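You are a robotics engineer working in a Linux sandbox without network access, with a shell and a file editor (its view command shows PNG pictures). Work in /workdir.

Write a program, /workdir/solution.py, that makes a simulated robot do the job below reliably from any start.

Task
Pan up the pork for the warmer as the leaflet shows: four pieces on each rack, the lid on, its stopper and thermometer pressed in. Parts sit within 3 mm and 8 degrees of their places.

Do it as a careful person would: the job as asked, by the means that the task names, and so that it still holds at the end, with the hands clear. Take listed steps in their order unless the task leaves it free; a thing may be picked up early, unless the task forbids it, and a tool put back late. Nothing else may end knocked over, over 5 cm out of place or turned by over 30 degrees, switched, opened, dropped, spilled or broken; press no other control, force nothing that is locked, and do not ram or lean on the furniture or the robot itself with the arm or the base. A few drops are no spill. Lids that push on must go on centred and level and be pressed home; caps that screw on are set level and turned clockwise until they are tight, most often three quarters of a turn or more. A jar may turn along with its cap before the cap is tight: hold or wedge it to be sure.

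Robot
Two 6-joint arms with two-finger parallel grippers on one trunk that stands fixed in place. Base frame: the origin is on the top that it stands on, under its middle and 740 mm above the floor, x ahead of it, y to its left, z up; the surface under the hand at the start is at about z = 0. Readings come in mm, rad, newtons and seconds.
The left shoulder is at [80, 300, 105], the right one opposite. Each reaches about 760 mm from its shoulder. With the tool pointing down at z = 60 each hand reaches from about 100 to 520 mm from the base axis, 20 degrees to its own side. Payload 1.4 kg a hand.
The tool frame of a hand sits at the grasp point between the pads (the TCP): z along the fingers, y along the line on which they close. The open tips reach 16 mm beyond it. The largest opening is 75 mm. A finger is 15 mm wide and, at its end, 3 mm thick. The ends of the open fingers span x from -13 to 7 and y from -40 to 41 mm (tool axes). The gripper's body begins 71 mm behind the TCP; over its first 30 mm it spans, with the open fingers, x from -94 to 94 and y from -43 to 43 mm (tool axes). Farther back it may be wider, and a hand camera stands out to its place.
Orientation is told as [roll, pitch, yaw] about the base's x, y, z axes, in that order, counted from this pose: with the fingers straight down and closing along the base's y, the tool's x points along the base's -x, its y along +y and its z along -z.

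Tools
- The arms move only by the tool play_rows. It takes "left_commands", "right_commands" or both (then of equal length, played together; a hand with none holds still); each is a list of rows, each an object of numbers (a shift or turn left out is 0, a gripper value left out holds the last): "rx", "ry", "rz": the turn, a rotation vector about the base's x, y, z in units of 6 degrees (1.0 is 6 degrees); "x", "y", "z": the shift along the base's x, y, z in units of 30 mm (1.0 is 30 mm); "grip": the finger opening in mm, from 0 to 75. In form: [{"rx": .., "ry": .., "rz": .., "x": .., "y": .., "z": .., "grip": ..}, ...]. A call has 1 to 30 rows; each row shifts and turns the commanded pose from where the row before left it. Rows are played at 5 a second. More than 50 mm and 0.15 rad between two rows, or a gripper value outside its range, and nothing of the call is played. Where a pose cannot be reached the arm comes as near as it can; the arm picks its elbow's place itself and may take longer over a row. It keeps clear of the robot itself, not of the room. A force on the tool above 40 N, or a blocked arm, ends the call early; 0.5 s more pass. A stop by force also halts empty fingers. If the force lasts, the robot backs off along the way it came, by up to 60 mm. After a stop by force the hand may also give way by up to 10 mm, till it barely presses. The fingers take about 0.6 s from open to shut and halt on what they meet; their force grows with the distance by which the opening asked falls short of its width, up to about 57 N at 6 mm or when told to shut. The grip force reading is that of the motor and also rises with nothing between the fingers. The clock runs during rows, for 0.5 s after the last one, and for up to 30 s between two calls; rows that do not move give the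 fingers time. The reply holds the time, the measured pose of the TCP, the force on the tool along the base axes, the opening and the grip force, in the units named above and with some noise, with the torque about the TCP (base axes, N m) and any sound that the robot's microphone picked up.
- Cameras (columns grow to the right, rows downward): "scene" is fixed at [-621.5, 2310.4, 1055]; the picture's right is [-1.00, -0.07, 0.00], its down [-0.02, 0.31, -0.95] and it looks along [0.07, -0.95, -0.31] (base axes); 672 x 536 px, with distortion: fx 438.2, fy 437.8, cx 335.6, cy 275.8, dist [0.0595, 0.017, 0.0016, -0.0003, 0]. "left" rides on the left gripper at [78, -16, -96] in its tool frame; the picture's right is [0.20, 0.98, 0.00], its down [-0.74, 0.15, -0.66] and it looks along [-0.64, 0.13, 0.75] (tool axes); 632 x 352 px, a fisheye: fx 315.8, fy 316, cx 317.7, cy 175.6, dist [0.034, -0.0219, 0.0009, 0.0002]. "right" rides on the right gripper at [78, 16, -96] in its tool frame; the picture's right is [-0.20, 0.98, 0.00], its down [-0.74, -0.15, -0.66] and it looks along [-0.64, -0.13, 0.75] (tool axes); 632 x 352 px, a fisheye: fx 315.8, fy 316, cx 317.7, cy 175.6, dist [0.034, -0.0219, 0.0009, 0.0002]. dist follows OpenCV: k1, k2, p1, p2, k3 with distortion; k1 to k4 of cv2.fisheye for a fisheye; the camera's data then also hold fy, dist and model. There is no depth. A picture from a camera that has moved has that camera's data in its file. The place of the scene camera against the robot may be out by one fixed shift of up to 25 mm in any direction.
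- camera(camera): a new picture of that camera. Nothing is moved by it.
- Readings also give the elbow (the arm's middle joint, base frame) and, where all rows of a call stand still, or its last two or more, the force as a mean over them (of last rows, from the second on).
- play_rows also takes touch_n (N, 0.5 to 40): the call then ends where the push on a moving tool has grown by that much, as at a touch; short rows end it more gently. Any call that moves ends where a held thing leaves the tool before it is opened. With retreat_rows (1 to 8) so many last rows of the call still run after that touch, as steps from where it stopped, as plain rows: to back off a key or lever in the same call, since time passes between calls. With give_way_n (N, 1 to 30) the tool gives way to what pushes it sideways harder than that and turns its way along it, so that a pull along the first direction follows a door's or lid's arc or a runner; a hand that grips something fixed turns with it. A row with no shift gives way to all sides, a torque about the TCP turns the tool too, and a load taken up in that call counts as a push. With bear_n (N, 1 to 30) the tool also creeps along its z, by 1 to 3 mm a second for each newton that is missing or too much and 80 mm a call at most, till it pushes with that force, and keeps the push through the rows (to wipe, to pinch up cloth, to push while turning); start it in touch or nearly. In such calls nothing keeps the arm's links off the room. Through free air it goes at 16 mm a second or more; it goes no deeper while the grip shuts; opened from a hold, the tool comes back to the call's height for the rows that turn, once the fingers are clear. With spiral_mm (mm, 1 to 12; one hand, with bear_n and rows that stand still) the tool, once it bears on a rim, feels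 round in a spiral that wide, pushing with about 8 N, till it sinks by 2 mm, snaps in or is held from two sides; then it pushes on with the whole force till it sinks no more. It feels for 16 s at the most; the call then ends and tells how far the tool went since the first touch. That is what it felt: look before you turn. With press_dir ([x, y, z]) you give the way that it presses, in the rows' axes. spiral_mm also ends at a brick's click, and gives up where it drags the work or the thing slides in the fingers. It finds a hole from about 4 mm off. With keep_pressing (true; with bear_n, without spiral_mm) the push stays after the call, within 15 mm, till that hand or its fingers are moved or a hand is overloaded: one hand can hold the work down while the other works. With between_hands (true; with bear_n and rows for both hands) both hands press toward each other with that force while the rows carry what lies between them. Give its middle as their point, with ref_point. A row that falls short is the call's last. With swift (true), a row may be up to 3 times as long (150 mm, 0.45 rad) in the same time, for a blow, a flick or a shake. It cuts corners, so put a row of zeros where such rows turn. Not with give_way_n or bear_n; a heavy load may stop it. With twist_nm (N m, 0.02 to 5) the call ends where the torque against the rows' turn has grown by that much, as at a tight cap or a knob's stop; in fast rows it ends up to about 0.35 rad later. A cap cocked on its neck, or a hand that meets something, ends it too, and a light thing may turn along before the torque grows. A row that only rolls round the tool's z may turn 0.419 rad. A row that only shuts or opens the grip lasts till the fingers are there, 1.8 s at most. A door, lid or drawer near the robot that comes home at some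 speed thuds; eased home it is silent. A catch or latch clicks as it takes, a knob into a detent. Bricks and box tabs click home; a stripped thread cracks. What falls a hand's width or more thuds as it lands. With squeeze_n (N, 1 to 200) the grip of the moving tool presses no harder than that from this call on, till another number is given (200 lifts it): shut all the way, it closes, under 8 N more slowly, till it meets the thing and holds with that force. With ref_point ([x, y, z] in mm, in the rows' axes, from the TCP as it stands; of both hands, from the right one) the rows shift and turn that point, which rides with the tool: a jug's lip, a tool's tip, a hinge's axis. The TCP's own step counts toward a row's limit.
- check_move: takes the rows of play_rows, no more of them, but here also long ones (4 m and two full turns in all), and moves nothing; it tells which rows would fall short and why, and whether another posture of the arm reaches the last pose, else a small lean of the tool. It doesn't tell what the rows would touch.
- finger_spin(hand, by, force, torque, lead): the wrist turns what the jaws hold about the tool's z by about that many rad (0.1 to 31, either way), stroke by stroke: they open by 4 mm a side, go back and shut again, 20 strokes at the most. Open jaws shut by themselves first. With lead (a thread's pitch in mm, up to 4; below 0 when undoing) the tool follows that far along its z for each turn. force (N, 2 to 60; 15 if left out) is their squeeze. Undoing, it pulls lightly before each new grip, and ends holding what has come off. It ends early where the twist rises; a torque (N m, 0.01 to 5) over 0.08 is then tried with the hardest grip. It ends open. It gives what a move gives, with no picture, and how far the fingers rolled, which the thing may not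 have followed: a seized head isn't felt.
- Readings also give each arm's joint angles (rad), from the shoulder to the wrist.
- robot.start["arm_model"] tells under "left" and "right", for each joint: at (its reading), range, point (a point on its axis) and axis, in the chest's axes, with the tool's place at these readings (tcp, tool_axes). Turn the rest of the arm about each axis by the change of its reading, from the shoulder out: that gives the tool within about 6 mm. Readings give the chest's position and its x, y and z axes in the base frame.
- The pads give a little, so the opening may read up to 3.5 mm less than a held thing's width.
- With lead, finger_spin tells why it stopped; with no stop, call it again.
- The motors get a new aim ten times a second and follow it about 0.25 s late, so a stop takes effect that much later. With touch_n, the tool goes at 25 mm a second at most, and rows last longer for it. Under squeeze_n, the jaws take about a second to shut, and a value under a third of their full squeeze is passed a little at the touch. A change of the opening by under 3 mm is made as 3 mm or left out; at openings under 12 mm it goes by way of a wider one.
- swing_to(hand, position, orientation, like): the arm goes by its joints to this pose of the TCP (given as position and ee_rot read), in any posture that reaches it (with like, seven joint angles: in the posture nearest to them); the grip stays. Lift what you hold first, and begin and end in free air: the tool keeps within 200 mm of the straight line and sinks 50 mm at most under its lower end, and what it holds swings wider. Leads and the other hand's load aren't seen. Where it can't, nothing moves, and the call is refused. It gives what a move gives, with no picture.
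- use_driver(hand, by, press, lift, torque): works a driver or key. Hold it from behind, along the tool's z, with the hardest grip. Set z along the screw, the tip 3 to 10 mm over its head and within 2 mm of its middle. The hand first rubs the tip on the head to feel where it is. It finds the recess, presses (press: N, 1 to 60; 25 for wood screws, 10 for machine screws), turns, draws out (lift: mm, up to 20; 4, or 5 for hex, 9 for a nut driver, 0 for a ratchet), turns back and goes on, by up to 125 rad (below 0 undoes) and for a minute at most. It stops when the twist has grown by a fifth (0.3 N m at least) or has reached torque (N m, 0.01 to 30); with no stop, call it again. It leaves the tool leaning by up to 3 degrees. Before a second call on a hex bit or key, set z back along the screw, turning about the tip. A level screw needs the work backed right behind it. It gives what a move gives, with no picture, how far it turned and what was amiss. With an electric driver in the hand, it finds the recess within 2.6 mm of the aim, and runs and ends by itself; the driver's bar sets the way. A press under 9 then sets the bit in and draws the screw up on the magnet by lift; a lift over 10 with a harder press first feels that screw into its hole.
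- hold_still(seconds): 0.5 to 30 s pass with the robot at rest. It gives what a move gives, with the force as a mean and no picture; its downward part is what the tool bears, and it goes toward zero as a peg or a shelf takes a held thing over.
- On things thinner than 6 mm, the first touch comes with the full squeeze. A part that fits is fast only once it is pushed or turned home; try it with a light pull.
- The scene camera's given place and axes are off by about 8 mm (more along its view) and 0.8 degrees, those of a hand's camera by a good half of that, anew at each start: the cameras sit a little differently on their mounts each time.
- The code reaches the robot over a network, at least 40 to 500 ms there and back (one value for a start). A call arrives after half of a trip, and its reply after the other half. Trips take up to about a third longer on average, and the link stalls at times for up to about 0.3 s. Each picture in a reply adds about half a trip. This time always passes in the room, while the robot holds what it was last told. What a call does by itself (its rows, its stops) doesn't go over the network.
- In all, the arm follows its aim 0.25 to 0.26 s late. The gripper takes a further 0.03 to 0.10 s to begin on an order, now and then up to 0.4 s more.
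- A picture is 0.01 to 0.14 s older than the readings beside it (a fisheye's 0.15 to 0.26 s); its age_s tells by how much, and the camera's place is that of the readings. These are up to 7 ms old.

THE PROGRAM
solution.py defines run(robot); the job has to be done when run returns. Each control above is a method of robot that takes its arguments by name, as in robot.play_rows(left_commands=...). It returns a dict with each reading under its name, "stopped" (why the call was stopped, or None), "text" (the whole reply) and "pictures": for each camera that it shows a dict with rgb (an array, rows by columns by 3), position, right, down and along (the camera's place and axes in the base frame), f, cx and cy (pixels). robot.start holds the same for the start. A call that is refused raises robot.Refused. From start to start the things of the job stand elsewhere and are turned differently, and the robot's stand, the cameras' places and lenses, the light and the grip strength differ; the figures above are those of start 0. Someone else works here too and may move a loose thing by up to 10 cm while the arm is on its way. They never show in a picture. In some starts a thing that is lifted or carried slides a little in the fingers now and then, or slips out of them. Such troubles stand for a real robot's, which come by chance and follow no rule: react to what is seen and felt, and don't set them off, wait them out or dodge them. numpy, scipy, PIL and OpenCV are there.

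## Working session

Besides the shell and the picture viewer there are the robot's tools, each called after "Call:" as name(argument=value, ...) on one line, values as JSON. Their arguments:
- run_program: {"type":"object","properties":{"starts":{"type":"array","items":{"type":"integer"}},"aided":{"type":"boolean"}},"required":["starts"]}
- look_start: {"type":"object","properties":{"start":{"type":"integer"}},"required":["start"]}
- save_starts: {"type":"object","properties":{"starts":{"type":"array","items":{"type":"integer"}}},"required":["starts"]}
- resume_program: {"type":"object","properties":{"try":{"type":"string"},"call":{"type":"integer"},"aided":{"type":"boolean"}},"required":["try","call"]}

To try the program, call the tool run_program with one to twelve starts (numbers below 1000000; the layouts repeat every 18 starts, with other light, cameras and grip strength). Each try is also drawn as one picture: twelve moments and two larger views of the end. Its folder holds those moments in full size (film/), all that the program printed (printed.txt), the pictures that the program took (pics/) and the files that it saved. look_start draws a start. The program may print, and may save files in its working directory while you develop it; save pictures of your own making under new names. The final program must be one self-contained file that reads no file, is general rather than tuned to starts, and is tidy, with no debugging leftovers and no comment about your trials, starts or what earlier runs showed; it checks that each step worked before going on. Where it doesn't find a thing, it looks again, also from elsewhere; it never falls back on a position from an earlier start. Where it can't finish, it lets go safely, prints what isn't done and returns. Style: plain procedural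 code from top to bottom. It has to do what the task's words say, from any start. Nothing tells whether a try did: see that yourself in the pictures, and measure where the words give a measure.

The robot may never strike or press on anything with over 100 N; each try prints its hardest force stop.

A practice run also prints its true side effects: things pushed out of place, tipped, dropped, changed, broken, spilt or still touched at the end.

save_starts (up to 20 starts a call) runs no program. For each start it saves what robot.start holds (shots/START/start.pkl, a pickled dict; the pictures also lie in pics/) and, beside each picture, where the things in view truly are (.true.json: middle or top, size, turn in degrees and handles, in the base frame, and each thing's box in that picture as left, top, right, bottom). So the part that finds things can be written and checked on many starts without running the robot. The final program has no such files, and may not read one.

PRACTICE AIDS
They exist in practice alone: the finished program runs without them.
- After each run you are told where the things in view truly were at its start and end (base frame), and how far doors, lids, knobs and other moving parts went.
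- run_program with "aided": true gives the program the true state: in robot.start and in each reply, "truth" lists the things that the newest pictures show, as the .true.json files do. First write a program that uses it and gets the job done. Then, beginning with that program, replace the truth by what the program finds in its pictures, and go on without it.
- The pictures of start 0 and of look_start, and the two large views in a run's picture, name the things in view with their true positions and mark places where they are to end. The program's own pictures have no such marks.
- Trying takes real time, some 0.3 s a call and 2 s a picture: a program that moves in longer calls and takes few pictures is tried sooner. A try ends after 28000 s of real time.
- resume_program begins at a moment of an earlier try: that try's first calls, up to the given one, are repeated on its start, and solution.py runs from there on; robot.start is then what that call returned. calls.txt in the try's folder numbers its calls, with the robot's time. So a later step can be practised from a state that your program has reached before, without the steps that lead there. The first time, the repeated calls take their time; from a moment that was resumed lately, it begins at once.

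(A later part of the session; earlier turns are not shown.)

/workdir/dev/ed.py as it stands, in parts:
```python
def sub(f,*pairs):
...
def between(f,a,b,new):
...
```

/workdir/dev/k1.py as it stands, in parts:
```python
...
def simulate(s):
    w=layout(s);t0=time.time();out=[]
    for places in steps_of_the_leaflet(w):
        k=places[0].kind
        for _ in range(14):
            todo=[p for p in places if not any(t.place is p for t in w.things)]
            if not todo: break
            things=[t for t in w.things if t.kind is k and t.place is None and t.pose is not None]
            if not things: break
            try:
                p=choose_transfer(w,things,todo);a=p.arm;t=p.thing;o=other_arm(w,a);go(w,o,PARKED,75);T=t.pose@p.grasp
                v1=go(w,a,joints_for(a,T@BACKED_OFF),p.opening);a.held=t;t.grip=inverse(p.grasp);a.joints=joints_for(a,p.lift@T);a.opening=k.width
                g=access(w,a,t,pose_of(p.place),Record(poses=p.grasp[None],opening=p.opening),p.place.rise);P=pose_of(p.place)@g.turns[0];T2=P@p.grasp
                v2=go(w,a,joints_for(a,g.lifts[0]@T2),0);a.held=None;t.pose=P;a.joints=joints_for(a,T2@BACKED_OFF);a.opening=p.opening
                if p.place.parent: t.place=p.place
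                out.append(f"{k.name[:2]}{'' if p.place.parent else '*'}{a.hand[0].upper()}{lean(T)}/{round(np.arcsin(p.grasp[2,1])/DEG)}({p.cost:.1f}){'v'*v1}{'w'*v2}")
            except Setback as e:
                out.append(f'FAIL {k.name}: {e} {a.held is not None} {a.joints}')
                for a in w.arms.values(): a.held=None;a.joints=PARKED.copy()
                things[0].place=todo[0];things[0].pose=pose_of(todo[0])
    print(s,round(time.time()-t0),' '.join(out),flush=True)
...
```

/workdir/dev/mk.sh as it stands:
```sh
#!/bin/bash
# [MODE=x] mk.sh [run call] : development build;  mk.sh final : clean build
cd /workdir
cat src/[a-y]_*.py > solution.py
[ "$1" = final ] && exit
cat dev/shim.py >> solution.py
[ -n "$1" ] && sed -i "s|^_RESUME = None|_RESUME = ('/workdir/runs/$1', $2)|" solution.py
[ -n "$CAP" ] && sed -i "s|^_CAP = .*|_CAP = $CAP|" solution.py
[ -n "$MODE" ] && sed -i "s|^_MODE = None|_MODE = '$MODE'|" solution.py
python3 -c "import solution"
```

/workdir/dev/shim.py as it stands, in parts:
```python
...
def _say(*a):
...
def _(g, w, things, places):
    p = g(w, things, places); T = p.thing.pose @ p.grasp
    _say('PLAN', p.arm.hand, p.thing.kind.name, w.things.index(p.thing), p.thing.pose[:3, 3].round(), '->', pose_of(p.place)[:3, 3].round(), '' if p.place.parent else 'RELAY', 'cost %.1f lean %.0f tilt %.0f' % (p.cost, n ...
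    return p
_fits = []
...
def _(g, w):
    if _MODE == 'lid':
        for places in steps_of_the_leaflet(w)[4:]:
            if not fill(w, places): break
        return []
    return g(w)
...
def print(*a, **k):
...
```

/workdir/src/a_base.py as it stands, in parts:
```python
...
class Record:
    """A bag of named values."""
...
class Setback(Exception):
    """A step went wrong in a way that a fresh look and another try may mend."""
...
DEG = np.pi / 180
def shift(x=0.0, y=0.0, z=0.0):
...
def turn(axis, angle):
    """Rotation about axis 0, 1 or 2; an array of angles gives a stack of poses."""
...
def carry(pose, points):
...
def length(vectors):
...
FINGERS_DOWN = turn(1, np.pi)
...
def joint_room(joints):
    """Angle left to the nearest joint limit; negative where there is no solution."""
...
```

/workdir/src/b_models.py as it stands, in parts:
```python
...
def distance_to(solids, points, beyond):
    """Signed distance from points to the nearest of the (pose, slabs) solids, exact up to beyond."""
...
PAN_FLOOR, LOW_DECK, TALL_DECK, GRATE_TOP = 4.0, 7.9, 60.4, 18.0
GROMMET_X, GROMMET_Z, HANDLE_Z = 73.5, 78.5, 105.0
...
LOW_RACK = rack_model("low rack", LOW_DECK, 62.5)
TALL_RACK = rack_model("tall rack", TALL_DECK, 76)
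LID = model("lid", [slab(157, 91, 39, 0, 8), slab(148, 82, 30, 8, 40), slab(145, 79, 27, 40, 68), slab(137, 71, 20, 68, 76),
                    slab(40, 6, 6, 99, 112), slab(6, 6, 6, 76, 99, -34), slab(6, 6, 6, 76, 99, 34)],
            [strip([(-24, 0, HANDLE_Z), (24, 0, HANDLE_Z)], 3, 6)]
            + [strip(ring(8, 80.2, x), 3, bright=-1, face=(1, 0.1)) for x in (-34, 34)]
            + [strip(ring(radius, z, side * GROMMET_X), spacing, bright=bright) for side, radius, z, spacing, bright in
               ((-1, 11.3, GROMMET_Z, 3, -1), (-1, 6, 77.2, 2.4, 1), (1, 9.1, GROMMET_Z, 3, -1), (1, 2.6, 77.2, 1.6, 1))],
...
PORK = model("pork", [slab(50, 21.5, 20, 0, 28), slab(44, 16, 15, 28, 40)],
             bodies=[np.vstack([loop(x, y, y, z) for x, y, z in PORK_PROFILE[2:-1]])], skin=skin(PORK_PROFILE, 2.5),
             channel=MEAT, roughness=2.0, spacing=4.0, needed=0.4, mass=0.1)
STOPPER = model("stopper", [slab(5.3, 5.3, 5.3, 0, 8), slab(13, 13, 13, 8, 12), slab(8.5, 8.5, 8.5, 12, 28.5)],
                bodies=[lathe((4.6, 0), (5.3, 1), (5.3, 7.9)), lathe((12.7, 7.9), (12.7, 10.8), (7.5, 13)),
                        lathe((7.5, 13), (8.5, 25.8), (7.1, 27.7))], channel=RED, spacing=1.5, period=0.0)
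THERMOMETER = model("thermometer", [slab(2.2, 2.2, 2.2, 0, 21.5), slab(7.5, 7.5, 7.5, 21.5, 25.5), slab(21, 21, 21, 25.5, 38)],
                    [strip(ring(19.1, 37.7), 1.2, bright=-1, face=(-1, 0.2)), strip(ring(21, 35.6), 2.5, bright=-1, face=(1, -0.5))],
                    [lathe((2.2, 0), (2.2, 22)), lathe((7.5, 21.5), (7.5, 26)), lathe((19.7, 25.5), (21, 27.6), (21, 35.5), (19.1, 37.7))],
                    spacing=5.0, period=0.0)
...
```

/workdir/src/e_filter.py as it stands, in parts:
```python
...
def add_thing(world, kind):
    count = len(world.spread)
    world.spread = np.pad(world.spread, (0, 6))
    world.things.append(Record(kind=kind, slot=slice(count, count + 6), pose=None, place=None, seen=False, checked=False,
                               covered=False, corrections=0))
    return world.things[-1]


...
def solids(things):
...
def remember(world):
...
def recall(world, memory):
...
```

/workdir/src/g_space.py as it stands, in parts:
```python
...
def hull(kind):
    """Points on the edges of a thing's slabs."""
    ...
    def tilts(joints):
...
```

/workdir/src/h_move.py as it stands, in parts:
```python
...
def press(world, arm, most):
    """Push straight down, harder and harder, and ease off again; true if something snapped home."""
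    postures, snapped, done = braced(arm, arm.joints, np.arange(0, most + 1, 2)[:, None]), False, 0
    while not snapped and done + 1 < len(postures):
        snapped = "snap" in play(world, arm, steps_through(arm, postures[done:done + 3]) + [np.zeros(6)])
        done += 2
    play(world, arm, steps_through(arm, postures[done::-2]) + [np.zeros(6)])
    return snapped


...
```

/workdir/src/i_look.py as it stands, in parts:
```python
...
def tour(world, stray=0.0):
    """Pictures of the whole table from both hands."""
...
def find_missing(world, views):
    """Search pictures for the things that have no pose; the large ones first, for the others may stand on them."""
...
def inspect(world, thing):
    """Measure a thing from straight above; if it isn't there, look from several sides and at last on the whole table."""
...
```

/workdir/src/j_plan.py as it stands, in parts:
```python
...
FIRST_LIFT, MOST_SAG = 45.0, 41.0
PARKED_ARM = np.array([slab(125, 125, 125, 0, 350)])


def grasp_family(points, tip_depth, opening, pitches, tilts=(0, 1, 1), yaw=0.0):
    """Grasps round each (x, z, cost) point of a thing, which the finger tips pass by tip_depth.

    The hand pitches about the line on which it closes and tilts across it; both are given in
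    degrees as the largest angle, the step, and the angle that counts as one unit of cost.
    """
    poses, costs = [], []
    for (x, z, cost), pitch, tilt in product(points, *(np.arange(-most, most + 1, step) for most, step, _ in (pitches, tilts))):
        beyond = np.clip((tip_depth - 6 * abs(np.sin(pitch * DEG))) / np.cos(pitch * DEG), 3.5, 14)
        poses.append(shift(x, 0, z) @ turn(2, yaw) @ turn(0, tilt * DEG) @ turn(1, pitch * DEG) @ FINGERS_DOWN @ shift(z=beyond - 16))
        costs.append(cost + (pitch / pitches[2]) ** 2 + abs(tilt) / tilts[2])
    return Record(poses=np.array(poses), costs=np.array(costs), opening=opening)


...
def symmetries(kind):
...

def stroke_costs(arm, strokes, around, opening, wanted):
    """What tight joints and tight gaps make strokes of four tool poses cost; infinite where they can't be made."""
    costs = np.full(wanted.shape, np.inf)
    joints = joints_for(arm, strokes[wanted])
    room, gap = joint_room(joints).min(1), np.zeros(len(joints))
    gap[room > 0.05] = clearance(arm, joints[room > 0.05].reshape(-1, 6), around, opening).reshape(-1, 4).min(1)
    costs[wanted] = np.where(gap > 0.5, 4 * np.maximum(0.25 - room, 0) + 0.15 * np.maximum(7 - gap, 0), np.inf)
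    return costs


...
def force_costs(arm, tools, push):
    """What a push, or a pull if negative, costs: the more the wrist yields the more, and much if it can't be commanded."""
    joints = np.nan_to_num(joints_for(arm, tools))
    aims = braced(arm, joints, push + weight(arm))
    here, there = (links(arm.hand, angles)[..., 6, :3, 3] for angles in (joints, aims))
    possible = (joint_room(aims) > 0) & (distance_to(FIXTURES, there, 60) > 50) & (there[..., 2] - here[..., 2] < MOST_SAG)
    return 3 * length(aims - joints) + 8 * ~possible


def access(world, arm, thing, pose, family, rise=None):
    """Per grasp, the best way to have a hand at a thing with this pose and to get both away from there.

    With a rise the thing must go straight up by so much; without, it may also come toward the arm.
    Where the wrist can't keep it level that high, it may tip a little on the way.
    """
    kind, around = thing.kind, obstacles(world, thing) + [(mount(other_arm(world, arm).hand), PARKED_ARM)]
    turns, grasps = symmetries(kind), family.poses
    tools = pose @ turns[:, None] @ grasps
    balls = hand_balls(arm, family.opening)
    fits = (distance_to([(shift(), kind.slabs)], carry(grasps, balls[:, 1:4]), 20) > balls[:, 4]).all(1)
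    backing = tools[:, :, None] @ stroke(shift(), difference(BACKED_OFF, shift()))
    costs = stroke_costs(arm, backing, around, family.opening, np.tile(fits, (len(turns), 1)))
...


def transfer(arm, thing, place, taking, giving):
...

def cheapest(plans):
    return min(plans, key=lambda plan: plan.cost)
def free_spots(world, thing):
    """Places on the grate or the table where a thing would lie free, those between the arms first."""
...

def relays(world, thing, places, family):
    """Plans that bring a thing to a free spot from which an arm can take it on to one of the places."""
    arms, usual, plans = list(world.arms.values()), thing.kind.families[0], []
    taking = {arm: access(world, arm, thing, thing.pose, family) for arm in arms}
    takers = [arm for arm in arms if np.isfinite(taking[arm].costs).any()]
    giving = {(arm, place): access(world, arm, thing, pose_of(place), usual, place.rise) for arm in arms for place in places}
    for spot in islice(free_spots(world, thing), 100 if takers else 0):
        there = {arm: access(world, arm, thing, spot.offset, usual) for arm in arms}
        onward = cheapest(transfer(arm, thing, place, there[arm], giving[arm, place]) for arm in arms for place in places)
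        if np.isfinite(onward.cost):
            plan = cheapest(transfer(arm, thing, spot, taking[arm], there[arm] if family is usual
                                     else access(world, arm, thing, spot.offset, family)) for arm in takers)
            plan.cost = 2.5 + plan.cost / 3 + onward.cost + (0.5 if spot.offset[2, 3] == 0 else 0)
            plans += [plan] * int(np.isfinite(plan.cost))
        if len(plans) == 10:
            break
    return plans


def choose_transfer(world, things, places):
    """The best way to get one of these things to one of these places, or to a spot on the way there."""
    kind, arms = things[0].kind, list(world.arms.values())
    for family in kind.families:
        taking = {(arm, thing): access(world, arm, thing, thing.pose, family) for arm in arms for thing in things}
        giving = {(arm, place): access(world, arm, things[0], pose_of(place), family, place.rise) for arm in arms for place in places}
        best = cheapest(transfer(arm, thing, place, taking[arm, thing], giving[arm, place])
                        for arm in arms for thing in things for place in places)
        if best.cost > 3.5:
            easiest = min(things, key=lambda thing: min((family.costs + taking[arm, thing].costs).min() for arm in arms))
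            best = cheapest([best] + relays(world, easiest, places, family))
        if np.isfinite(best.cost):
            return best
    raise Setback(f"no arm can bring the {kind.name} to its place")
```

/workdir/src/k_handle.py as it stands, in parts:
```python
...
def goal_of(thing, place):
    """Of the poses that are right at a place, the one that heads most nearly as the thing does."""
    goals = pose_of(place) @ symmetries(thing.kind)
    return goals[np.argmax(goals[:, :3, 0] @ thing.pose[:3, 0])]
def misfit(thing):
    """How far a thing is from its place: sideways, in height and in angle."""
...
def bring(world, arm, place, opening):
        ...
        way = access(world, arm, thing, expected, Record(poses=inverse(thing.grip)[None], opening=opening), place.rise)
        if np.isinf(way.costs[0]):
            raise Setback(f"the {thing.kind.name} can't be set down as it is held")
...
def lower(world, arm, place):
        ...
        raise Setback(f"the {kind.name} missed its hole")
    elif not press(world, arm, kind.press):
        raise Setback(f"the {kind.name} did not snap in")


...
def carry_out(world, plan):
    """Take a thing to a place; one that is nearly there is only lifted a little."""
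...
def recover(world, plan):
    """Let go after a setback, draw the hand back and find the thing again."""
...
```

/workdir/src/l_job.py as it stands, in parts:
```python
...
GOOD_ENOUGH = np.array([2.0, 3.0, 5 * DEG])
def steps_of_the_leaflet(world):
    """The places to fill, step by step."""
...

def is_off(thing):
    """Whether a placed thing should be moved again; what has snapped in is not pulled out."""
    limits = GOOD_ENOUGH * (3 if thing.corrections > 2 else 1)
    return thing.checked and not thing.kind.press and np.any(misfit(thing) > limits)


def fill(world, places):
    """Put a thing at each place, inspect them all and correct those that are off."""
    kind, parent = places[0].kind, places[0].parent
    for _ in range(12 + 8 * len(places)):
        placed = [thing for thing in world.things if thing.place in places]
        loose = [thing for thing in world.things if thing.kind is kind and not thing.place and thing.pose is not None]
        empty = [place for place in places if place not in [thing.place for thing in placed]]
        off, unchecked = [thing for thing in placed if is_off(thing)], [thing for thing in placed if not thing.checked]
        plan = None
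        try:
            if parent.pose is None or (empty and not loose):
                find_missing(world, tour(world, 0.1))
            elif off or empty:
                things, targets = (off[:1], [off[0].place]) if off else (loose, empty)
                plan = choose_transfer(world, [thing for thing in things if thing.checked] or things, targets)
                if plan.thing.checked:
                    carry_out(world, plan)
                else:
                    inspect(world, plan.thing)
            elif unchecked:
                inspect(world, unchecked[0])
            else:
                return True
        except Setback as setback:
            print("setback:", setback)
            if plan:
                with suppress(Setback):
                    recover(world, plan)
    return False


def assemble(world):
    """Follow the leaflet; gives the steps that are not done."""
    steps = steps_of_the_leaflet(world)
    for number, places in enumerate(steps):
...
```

View /workdir/v/a.jpg

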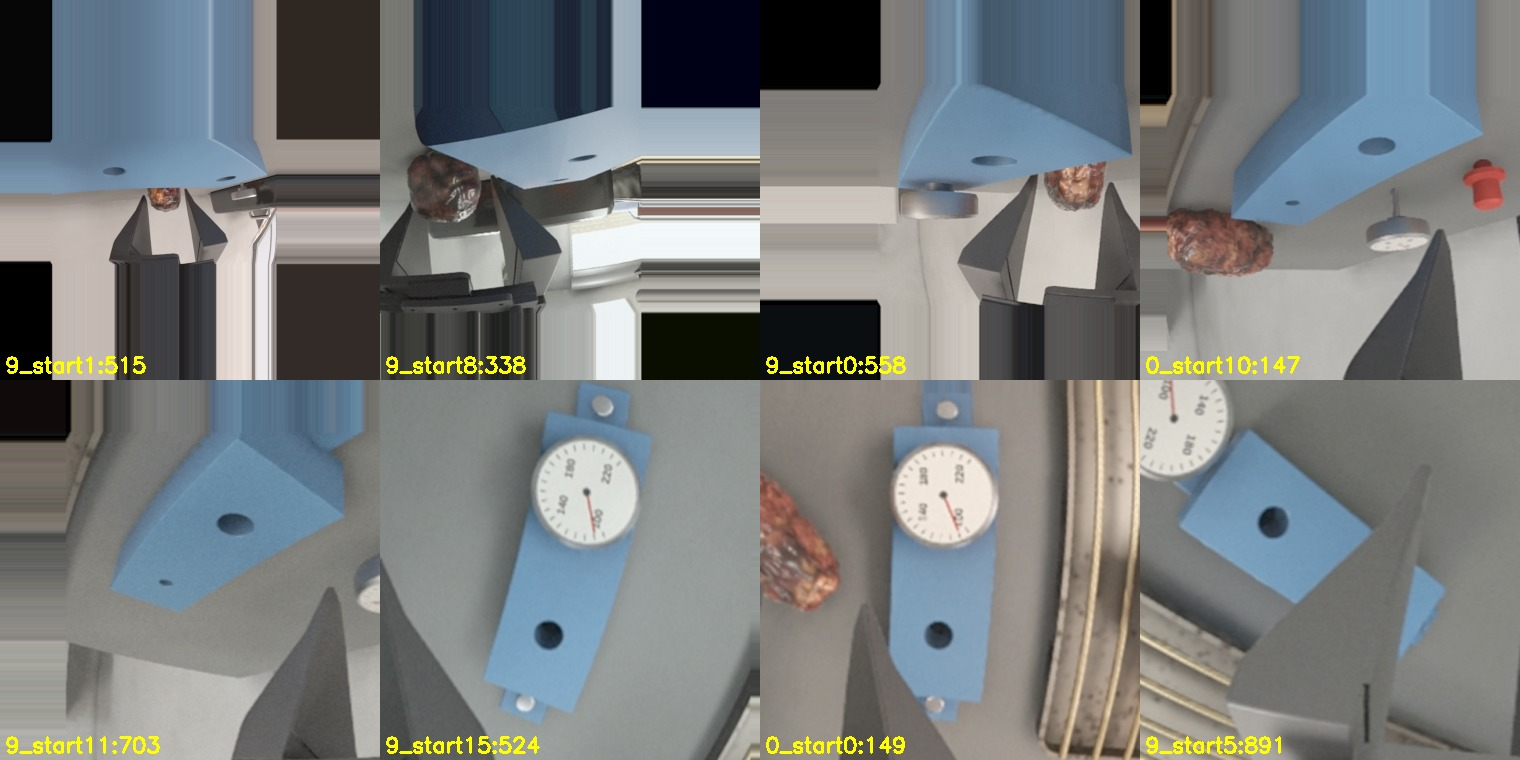

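```bash
cd /workdir; cat > /tmp/e.py <<'EOF'
import sys; sys.path.insert(0,'dev')
from ed import *
between('j_plan.py','def grasp_family','def stroke_costs','''def grasp_family(points, tip_depth, opening, pitches, tilts=(0, 1, 1), yaws=(0,)):
    """Grasps round each (x, z, cost) point of a thing, which the finger tips pass by tip_depth.

    The hand pitches about the line on which it closes and tilts across it; both are given in
    degrees as the largest angle, the step, and the angle that counts as one unit of cost.
    """
    poses, costs = [], []
    for (x, z, cost), yaw, pitch, tilt in product(points, yaws, *(np.arange(-most, most + 1, step) for most, step, _ in (pitches, tilts))):
        beyond = np.clip((tip_depth - 6 * abs(np.sin(pitch * DEG))) / np.cos(pitch * DEG), 3.5, 14)
        poses.append(shift(x, 0, z) @ turn(2, yaw * DEG) @ turn(0, tilt * DEG) @ turn(1, pitch * DEG) @ FINGERS_DOWN @ shift(z=beyond - 16))
        costs.append(cost + (pitch / pitches[2]) ** 2 + abs(tilt) / tilts[2])
    return Record(poses=np.array(poses), costs=np.array(costs), opening=opening)


def set_handling(kind, *families, width, alike=2, squeeze=200, sway=12 * DEG, engages=8, press=0):
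    """How a kind is held, the usual grasps first; it is alike in so many headings and bears a tilt of sway on the way."""
    vars(kind).update(families=families, width=width, turns=turn(2, np.arange(alike) * 2 * np.pi / alike), squeeze=squeeze,
                      sway=sway, engages=engages, press=press)


set_handling(PORK, grasp_family([(0, 20, 0)], 10.5, 56, (50, 10, 40), (10, 10, 8)),
             grasp_family([(0, 20, 4), (0, 26, 4.5), (0, 30, 6), (-15, 26, 6), (15, 26, 6)], 10.5, 50, (50, 10, 40), (30, 10, 12)),
             width=42, squeeze=25, sway=np.pi)
set_handling(LOW_RACK, grasp_family([(0, LOW_DECK + 22, 0)], 12, 36, (48, 8, 40), yaws=[90]), width=4)
set_handling(TALL_RACK, grasp_family([(0, TALL_DECK + 22, 0)], 12, 36, (48, 8, 40), yaws=[90]), width=4)
set_handling(LID, grasp_family([(0, HANDLE_Z, 0)], 14, 44, (49, 7, 50), (49, 7, 60), yaws=[0, 180]), width=12, alike=1, engages=14)
set_handling(STOPPER, grasp_family([(0, 21, 0)], 7, 31, (56, 4, 30)), width=16, alike=36, sway=np.pi, engages=12, press=22)
set_handling(THERMOMETER, grasp_family([(0, 32, 0), (0, 35, 1)], 5, 58, (56, 4, 40)),
             grasp_family([(0, 32, 4)], 7, 58, (56, 4, 40), (32, 8, 8)), width=42, alike=36, sway=np.pi, engages=25, press=18)


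def pose_of(place):
    return place.parent.pose @ place.offset if place.parent else place.offset


''')
sub('j_plan.py',("turns, grasps = symmetries(kind), family.poses","turns, grasps = kind.turns, family.poses"),
 ("return 3 * length(aims - joints) + 8 * ~possible","return 3 * length(aims - joints) + 5 * ~possible"))
between('j_plan.py','def relays',None,'''def relays(world, thing, places, family):
    """Plans that bring a thing to a free spot from which an arm can take it on to one of the places."""
    arms, plans = list(world.arms.values()), []
    taking = {arm: access(world, arm, thing, thing.pose, family) for arm in arms}
    takers = [arm for arm in arms if is_possible(taking[arm])]
    for later in thing.kind.families:
        giving = {(arm, place): access(world, arm, thing, pose_of(place), later, place.rise) for arm in arms for place in places}
        if any(map(is_possible, giving.values())):
            break
    for spot in islice(free_spots(world, thing), 60 if takers else 0):
        there = {arm: access(world, arm, thing, spot.offset, later) for arm in arms}
        onward = cheapest(transfer(arm, thing, place, there[arm], giving[arm, place]) for arm in arms for place in places)
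        if np.isfinite(onward.cost):
            plan = cheapest(transfer(arm, thing, spot, taking[arm], there[arm] if family is later
                                     else access(world, arm, thing, spot.offset, family)) for arm in takers)
            plan.cost = RELAY_COSTS.get(thing.kind.name, 2.5) + plan.cost / 3 + onward.cost + 0.5 * (spot.offset[2, 3] == 0)
            plans += [plan] * int(np.isfinite(plan.cost))
        if len(plans) == 10:
            break
    return plans


def choose_transfer(world, things, places):
    """The best way to get one of these things to one of these places, or to a spot on the way there."""
    kind, arms, plans = things[0].kind, list(world.arms.values()), []
    for family in kind.families:
        taking = {(arm, thing): access(world, arm, thing, thing.pose, family) for arm in arms for thing in things}
        giving = {(arm, place): access(world, arm, things[0], pose_of(place), family, place.rise) for arm in arms for place in places}
        plans += [transfer(arm, thing, place, taking[arm, thing], giving[arm, place]) for arm in arms for thing in things for place in places]
        if cheapest(plans).cost > RELAY_COSTS.get(kind.name, 2.5) + 1:
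            easiest = min(things, key=lambda thing: min((family.costs + taking[arm, thing].costs).min() for arm in arms))
            plans += relays(world, easiest, places, family)
        if cheapest(plans).cost < 6.5:
            break
    return cheapest(plans)


def clearing(world, thing):
    """Plans that take the loose part which lies closest to a thing out of the way."""
    points = carry(thing.pose, hull(thing.kind))
    gaps = {(other, place): distance_to(solids([other]), points, 80).min() for step in world.steps for place in step[:1]
            for other in loose(world, place.kind) if other is not thing}
    return [plan for other, place in sorted(gaps, key=gaps.get)[:1] if gaps[other, place] < 80
            for plan in relays(world, other, [place], other.kind.families[0])]


def choose_lid_heading(world, places):
    """The lid fits either way round: take the way in which it and then its fittings are easiest to put on."""
    seat, costs = places[0], []
    for offset in (seat.offset, seat.offset @ turn(2, np.pi)):
        memory, seat.offset, total = remember(world), offset, 0.0
        for place in places:
            for thing in loose(world, place.kind):
                total += min(choose_transfer(world, [thing], [place]).cost, 30)
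                thing.pose = pose_of(place)
        recall(world, memory)
        costs.append(total)
    if costs[0] < costs[1]:
        seat.offset = seat.offset @ turn(2, np.pi)


''')
sub('j_plan.py',("def cheapest(plans):","""def is_possible(way):
    return np.isfinite(way.costs).any()


def loose(world, kind):
    return [thing for thing in world.things if thing.kind is kind and not thing.place and thing.pose is not None]


def cheapest(plans):"""),("PARKED_ARM = ","RELAY_COSTS = {\"stopper\": 4.0, \"thermometer\": 12.0}\nPARKED_ARM = "))
sub('k_handle.py',("pose_of(place) @ symmetries(thing.kind)","pose_of(place) @ thing.kind.turns"),
("""    elif not press(world, arm, kind.press):
        raise Setback(f"the {kind.name} did not snap in")
""","""    else:
        thing.snapped = press(world, arm, 1.5 * kind.press)
"""),("if np.isinf(way.costs[0]):","if not is_possible(way):"))
sub('e_filter.py',("covered=False, corrections=0))","covered=False, snapped=False, corrections=0))"))
sub('h_move.py',("""    while not snapped and done + 1 < len(postures):
""","""    postures = postures[joint_room(postures) > 0]
    while not snapped and done + 2 < len(postures):
"""))
between('l_job.py','def is_off','def run','''def is_off(thing):
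    """Whether a placed thing should be taken again; what has snapped in is not."""
    if thing.kind.press:
        return thing.checked and not thing.snapped and (thing.corrections < 2 or misfit(thing)[1] > 2)
    return thing.checked and np.any(misfit(thing) > GOOD_ENOUGH * (3 if thing.corrections > 2 else 1))


def next_plan(world, things, places):
    """A transfer of one of these things or, if none can be had as it lies, of something that is in the way."""
    for choice in ([thing for thing in things if thing.checked], things):
        plan = choose_transfer(world, choice, places) if choice else None
        if plan and np.isfinite(plan.cost):
            return plan
    unchecked = [thing for thing in things if not thing.checked]
    if unchecked:
        return Record(thing=unchecked[0])
    return min(clearing(world, things[0]), key=lambda plan: plan.cost, default=None)


def fill(world, places):
    """Put a thing at each place, inspect them all and correct those that are off."""
    kind, parent = places[0].kind, places[0].parent
    for _ in range(12 + 8 * len(places)):
        placed = [thing for thing in world.things if thing.place in places]
        empty = [place for place in places if place not in [thing.place for thing in placed]]
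        off, unchecked = [thing for thing in placed if is_off(thing)], [thing for thing in placed if not thing.checked]
        try:
            if parent.pose is None or (empty and not loose(world, kind)):
                find_missing(world, tour(world, 0.1))
            elif off or empty:
                plan = next_plan(world, *((off[:1], [off[0].place]) if off else (loose(world, kind), empty)))
                if plan is None:
                    return False
                attempt(world, plan) if plan.thing.checked else inspect(world, plan.thing)
            elif unchecked:
                inspect(world, unchecked[0])
            else:
                return True
        except Setback as setback:
            print("setback:", setback)
    return False


def assemble(world):
    """Follow the leaflet; gives the steps that are not done."""
    world.steps = steps = steps_of_the_leaflet(world)
    for number, places in enumerate(steps):
        if places[0].kind is LID:
            choose_lid_heading(world, [step[0] for step in steps[number:]])
        if not fill(world, places):
            return steps[number:]
        if places[0].kind in (TALL_RACK, LID):
            for thing in world.things:
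                thing.covered = thing.place is not None and thing.place not in places
    lid_place = steps[-1][0].parent.place
    steps[-1][0].parent.checked = False
    return [] if fill(world, [lid_place]) else [[lid_place]]


''')
open('src/k_handle.py','a').write('''def attempt(world, plan):
    try:
        carry_out(world, plan)
    except Setback as setback:
        print("setback:", setback)
        recover(world, plan)


''')
sub('dev/k1.py',("for places in steps_of_the_leaflet(w):\n","w.steps=steps_of_the_leaflet(w)\n    for t in w.things: t.checked=True\n    for places in w.steps:\n        if places[0].kind is LID: choose_lid_heading(w,[s[0] for s in w.steps[4:]])\n"),
("p=choose_transfer(w,things,todo);","p=next_plan(w,things,todo)\n                if p is None: raise Setback('no plan')\n                "),
("a.opening=k.width","a.opening=t.kind.width"),("{k.name[:2]}{''","{t.kind.name[:2]}{''"))
sub('dev/shim.py',("    p = g(w, things, places); T =","    p = g(w, things, places)\n    if np.isinf(p.cost): _say('NO PLAN', p.thing.kind.name); return p\n    T ="),
("""        for places in steps_of_the_leaflet(w)[4:]:
""","""        choose_lid_heading(w, [s[0] for s in steps_of_the_leaflet(w)[4:]])
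        for places in steps_of_the_leaflet(w)[4:]:
"""))
EOF
python3 /tmp/e.py; tail -c 700 src/k_handle.py; dev/mk.sh; export OMP_NUM_THREADS=1; (python3 dev/k1.py 0 2 4 6 8 10 12 14 16 > v/k1a.txt 2>&1 &); python3 dev/k1.py 1 3 5 7 9 11 13 15 17 > v/k1b.txt 2>&1; sleep 45; cat v/k1a.txt v/k1b.txt | sed -E 's/ po[LR][0-9]+\/0\([012]\.[0-9]\)[vw]*//g; s/ po\*[LR][0-9]+\/0\([345]\.[0-9]\)[vw]*/ */g' | cut -c1-420
```

```text
   arm.failures.append(tool_pose(arm))
    if arm.held:
        if still_holds(world, arm):
            touch_down(world, arm)
        arm.held = None
        forget(world, thing, shift(*thing.pose[:2, 3]) @ turn(2, heading(thing.pose)), NEAR)
    if thing.pose is not None:
        with suppress(Setback):
            grip(world, arm, plan.opening)
        if distance_to(obstacles(world), tool_pose(arm)[None, :3, 3], 30)[0] < 30:
            back_off(world, arm)
        loosen(world, thing, SET_DOWN)
        inspect(world, thing)


def attempt(world, plan):
    try:
        carry_out(world, plan)
    except Setback as setback:
        print("setback:", setback)
        recover(world, plan)


0 22 loL0/0(0.1)w * taL16/0(5.3)w * * * poL10/-10(3.1) po*L50/0(12.2)vw poL10/-10(7.0)vw liL48/35(1.8)w stL36/0(2.7) thR56/0(6.1)w
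2 190 loL0/0(0.2)w poL10/0(3.5)w po*R10/0(9.5)w poL10/0(7.0)w taL16/0(1.9)w * * liL46/42(1.4) stL32/0(7.7) thR32/0(1.2)w
4 66 loL0/0(0.8)w taL24/0(0.5)w * poL14/10(3.6)vw * liL28/28(0.8)ww stL36/0(2.6) thR40/0(1.9)w
6 36 loL0/0(0.2)w * taL24/0(0.5)w * * liL31/28(0.9)w st*R36/0(6.6)w stL20/0(1.5)vww thL40/0(1.8)v
1 29 loL0/0(0.1)w * taL24/0(0.5)w poR40/0(3.3) * po*L14/10(5.1)v po*R40/0(6.3) liL39/28(1.9)ww stR36/0(2.6)w thL32/0(1.6)
3 139 loL8/0(0.1)w taL24/0(0.7)w * * * * liL28/28(0.8)w stL20/0(1.2)vw th*R59/32(17.0)w thL24/0(1.1)vw
5 20 loL0/0(0.1)w taL24/0(0.5)w * po*R14/-10(4.4) po*L41/10(5.5)vw liL28/28(0.8)ww stL40/0(2.6)w thL32/0(1.4)
7 31 loL8/0(0.1)w poL14/10(3.4)w taL24/0(0.7)w poR40/0(3.1) * * li*L37/-14(4.2)ww liL28/28(0.8)ww stL40/0(4.0)v thR40/0(2.2)w
9 14 loL24/0(3.0)ww taL16/0(0.9)w poR14/-10(4.9)w liL50/-14(1.8)w stL20/0(1.2)vw thR24/0(1.0)w
11 23 loL16/0(2.0)w taL8/0(3.5)w po*R31/10(5.4)w po*R20/0(7.7)vw liR44/-35(1.5)ww stR24/0(1.5)vw thR28/0(1.0)w
13 17 loL8/0(1.0)ww poL10/10(3.0)w taL16/0(0.3)w * * liL29/21(0.8)w stR48/0(3.8)w thR48/0(2.5)vw
15 16 loL0/0(0.1)w taL24/0(0.5)w * * liL28/28(0.8)w stL28/0(1.8)w thR36/0(1.7)w
17 27 loL0/0(0.1)w poR10/0(3.2)w * taL16/0(0.5)w * po*R40/0(9.3)w liL34/28(1.0)w stR28/0(1.7)w thR40/0(2.1)vw
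```

```bash
cd /workdir; cat v/k1a.txt | tail -5 | sed -E 's/ po[LR][0-9]+\/0\([012]\.[0-9]\)[vw]*//g; s/ po\*[LR][0-9]+\/0\([345]\.[0-9]\)[vw]*/ */g' | cut -c1-420; CAP=1800 dev/mk.sh
```

```text
0 22 loL0/0(0.1)w * taL16/0(5.3)w * * * poL10/-10(3.1) po*L50/0(12.2)vw poL10/-10(7.0)vw liL48/35(1.8)w stL36/0(2.7) thR56/0(6.1)w
2 190 loL0/0(0.2)w poL10/0(3.5)w po*R10/0(9.5)w poL10/0(7.0)w taL16/0(1.9)w * * liL46/42(1.4) stL32/0(7.7) thR32/0(1.2)w
4 66 loL0/0(0.8)w taL24/0(0.5)w * poL14/10(3.6)vw * liL28/28(0.8)ww stL36/0(2.6) thR40/0(1.9)w
6 36 loL0/0(0.2)w * taL24/0(0.5)w * * liL31/28(0.9)w st*R36/0(6.6)w stL20/0(1.5)vww thL40/0(1.8)v
```

Call:
run_program(starts=[18,22,29,31], aided=true)

```text
start 18: the program ran to its end; ended at 1271 s after 738 calls; force stops 1, the hardest at 40 N; side effects: none; picture: runs/014_start18/film.png
truly, at the start (base frame, mm): small roaster pan middle [322.0, 311.0, 30.0], turned 178.0 degrees; low pan rack middle [93.0, 589.0, 21.0], turned 66.0 degrees; tall pan rack middle [427.0, 593.0, 47.0], turned -95.0 degrees; pork piece middle [273.0, 111.0, 20.0], turned 32.0 degrees; pork piece middle [232.0, -60.0, 38.0], turned 20.0 degrees; pork piece middle [328.0, -310.0, 20.0], turned 170.0 degrees; pork piece middle [406.0, -16.0, 38.0], turned 124.0 degrees; pork piece middle [630.0, -56.0, 20.0], turned 136.0 degrees; pork piece middle [469.0, -287.0, 29.0], turned -88.0 degrees; pork piece middle [219.0, -235.0, 38.0], turned -117.0 degrees; pork piece middle [535.0, -161.0, 20.0], turned -12.0 degrees; domed pan lid middle [635.0, 196.0, 57.0], turned 81.0 degrees; vent stopper middle [394.0, -203.0, 33.0], turned 7.0 degrees; pan thermometer middle [537.0, -70.0, 23.0], turned -90.0 degrees; cooling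 grate middle [342.0, -100.0, 9.0], turned -90.0 degrees; leaflet middle [648.0, 627.0, 133.0], turned -87.0 degrees
truly, at the end (base frame, mm): small roaster pan middle [322.0, 310.0, 30.0], turned 178.0 degrees; tall pan rack middle [314.0, 307.0, 51.0], turned -2.0 degrees; pork piece middle [361.0, 309.0, 33.0], turned 88.0 degrees; pork piece middle [280.0, 312.0, 33.0], turned 88.0 degrees; pork piece middle [424.0, 306.0, 33.0], turned 87.0 degrees; pork piece middle [410.0, 295.0, 85.0], turned 88.0 degrees; domed pan lid middle [278.0, 259.0, 105.0], turned 170.0 degrees; vent stopper middle [343.0, 236.0, 142.0], turned 59.0 degrees; pan thermometer middle [67.0, -7.0, 19.0], turned 115.0 degrees
not done: thermometer on the lid

start 22: the program ran to its end; ended at 1801 s after 896 calls; force stops 0; side effects: pork stopper is still touched; picture: runs/014_start22/film.png
truly, at the start (base frame, mm): small roaster pan middle [318.0, 266.0, 30.0], turned -92.0 degrees; low pan rack middle [205.0, 690.0, 21.0], turned -110.0 degrees; tall pan rack middle [432.0, 593.0, 47.0], turned -82.0 degrees; pork piece middle [256.0, 10.0, 38.0], turned 9.0 degrees; pork piece middle [264.0, -65.0, 38.0], turned 2.0 degrees; pork piece middle [158.0, -42.0, 20.0], turned -90.0 degrees; pork piece middle [253.0, -211.0, 38.0], turned -179.0 degrees; pork piece middle [391.0, 25.0, 38.0], turned 3.0 degrees; pork piece middle [399.0, -51.0, 38.0], turned 10.0 degrees; pork piece middle [419.0, -156.0, 38.0], turned 151.0 degrees; pork piece middle [385.0, -306.0, 20.0], turned -8.0 degrees; domed pan lid middle [534.0, 250.0, 57.0], turned -93.0 degrees; vent stopper middle [612.0, 28.0, 15.0], turned -97.0 degrees; pan thermometer middle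 [660.0, -154.0, 19.0], turned -102.0 degrees; cooling grate middle [335.0, -96.0, 9.0], turned -84.0 degrees; leaflet middle [661.0, 640.0, 133.0], turned -90.0 degrees
truly, at the end (base frame, mm): small roaster pan middle [312.0, 268.0, 30.0], turned -90.0 degrees; low pan rack middle [312.0, 268.0, 25.0], turned -89.0 degrees; tall pan rack middle [316.0, 268.0, 50.0], turned -90.0 degrees; pork piece middle [312.0, 164.0, 33.0], turned 1.0 degrees; domed pan lid middle [344.0, 282.0, 123.0], turned -81.0 degrees; vent stopper middle [324.0, 341.0, 154.0], turned -135.0 degrees; pan thermometer middle [660.0, -154.0, 19.0], turned -102.0 degrees
dev cap

start 29: the program ran to its end; ended at 934 s after 542 calls; force stops 0; side effects: none; picture: runs/014_start29/film.png
truly, at the start (base frame, mm): small roaster pan middle [175.0, -4.0, 30.0], turned 96.0 degrees; low pan rack middle [227.0, 361.0, 21.0], turned -82.0 degrees; tall pan rack middle [446.0, 297.0, 47.0], turned -84.0 degrees; pork piece middle [285.0, -607.0, 20.0], turned -32.0 degrees; pork piece middle [194.0, -258.0, 32.0], turned 10.0 degrees; pork piece middle [600.0, -453.0, 20.0], turned -122.0 degrees; pork piece middle [274.0, -514.0, 38.0], turned -2.0 degrees; pork piece middle [410.0, -286.0, 38.0], turned -3.0 degrees; pork piece middle [257.0, -371.0, 38.0], turned 177.0 degrees; pork piece middle [453.0, -161.0, 20.0], turned -126.0 degrees; pork piece middle [456.0, -587.0, 29.0], turned -89.0 degrees; domed pan lid middle [637.0, -63.0, 57.0], turned 77.0 degrees; vent stopper middle [359.0, -217.0, 15.0], turned -55.0 degrees; pan thermometer middle [605.0, -285.0, 19.0], turned 43.0 degrees; cooling grate middle [342.0, -400.0, 9.0], turned -90.0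 degrees; leaflet middle [655.0, 344.0, 133.0], turned -90.0 degrees
truly, at the end (base frame, mm): small roaster pan middle [175.0, -4.0, 30.0], turned 96.0 degrees; domed pan lid middle [175.0, -5.0, 112.0], turned 96.0 degrees; vent stopper middle [182.0, -79.0, 140.0], turned 62.0 degrees; pan thermometer middle [168.0, 68.0, 131.0], turned 119.0 degrees; cooling grate middle [342.0, -400.0, 9.0], turned -90.0 degrees

start 31: the program ran to its end; ended at 1154 s after 620 calls; force stops 0; side effects: none; picture: runs/014_start31/film.png
truly, at the start (base frame, mm): small roaster pan middle [272.0, 167.0, 30.0], turned -89.0 degrees; low pan rack middle [94.0, 482.0, 21.0], turned 161.0 degrees; tall pan rack middle [386.0, 520.0, 47.0], turned -87.0 degrees; pork piece middle [208.0, -63.0, 38.0], turned 6.0 degrees; pork piece middle [130.0, 104.0, 20.0], turned 102.0 degrees; pork piece middle [236.0, -184.0, 38.0], turned 21.0 degrees; pork piece middle [370.0, -162.0, 38.0], turned 0.0 degrees; pork piece middle [375.0, -72.0, 38.0], turned -178.0 degrees; pork piece middle [487.0, -251.0, 20.0], turned 167.0 degrees; pork piece middle [383.0, -397.0, 20.0], turned 176.0 degrees; pork piece middle [326.0, -296.0, 38.0], turned -108.0 degrees; domed pan lid middle [497.0, 126.0, 57.0], turned -90.0 degrees; vent stopper middle [395.0, -304.0, 33.0], turned -90.0 degrees; pan thermometer middle [654.0, -22.0, 19.0], turned 39.0 degrees; cooling grate middle [292.0, -200.0, 9.0], turned -90.0 degrees; leaflet middle [596.0, 536.0, 133.0], turned -90.0 degrees
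truly, at the end (base frame, mm): small roaster pan middle [273.0, 169.0, 30.0], turned -89.0 degrees; low pan rack middle [301.0, 170.0, 51.0], turned 92.0 degrees; tall pan rack middle [386.0, 520.0, 47.0], turned -87.0 degrees; pork piece middle [208.0, -63.0, 38.0], turned 6.0 degrees; pork piece middle [130.0, 104.0, 20.0], turned 102.0 degrees; pork piece middle [236.0, -184.0, 38.0], turned 21.0 degrees; pork piece middle [370.0, -162.0, 38.0], turned 0.0 degrees; pork piece middle [375.0, -72.0, 38.0], turned -178.0 degrees; pork piece middle [487.0, -251.0, 20.0], turned 167.0 degrees; pork piece middle [326.0, -296.0, 38.0], turned -108.0 degrees; domed pan lid middle [497.0, 126.0, 57.0], turned -90.0 degrees
not done: low rack on the pan
not done: pork on the low rack
not done: tall rack on the pan
not done: pork on the tall rack
not done: lid on the pan
not done: stopper on the lid
not done: thermometer on the lid
```

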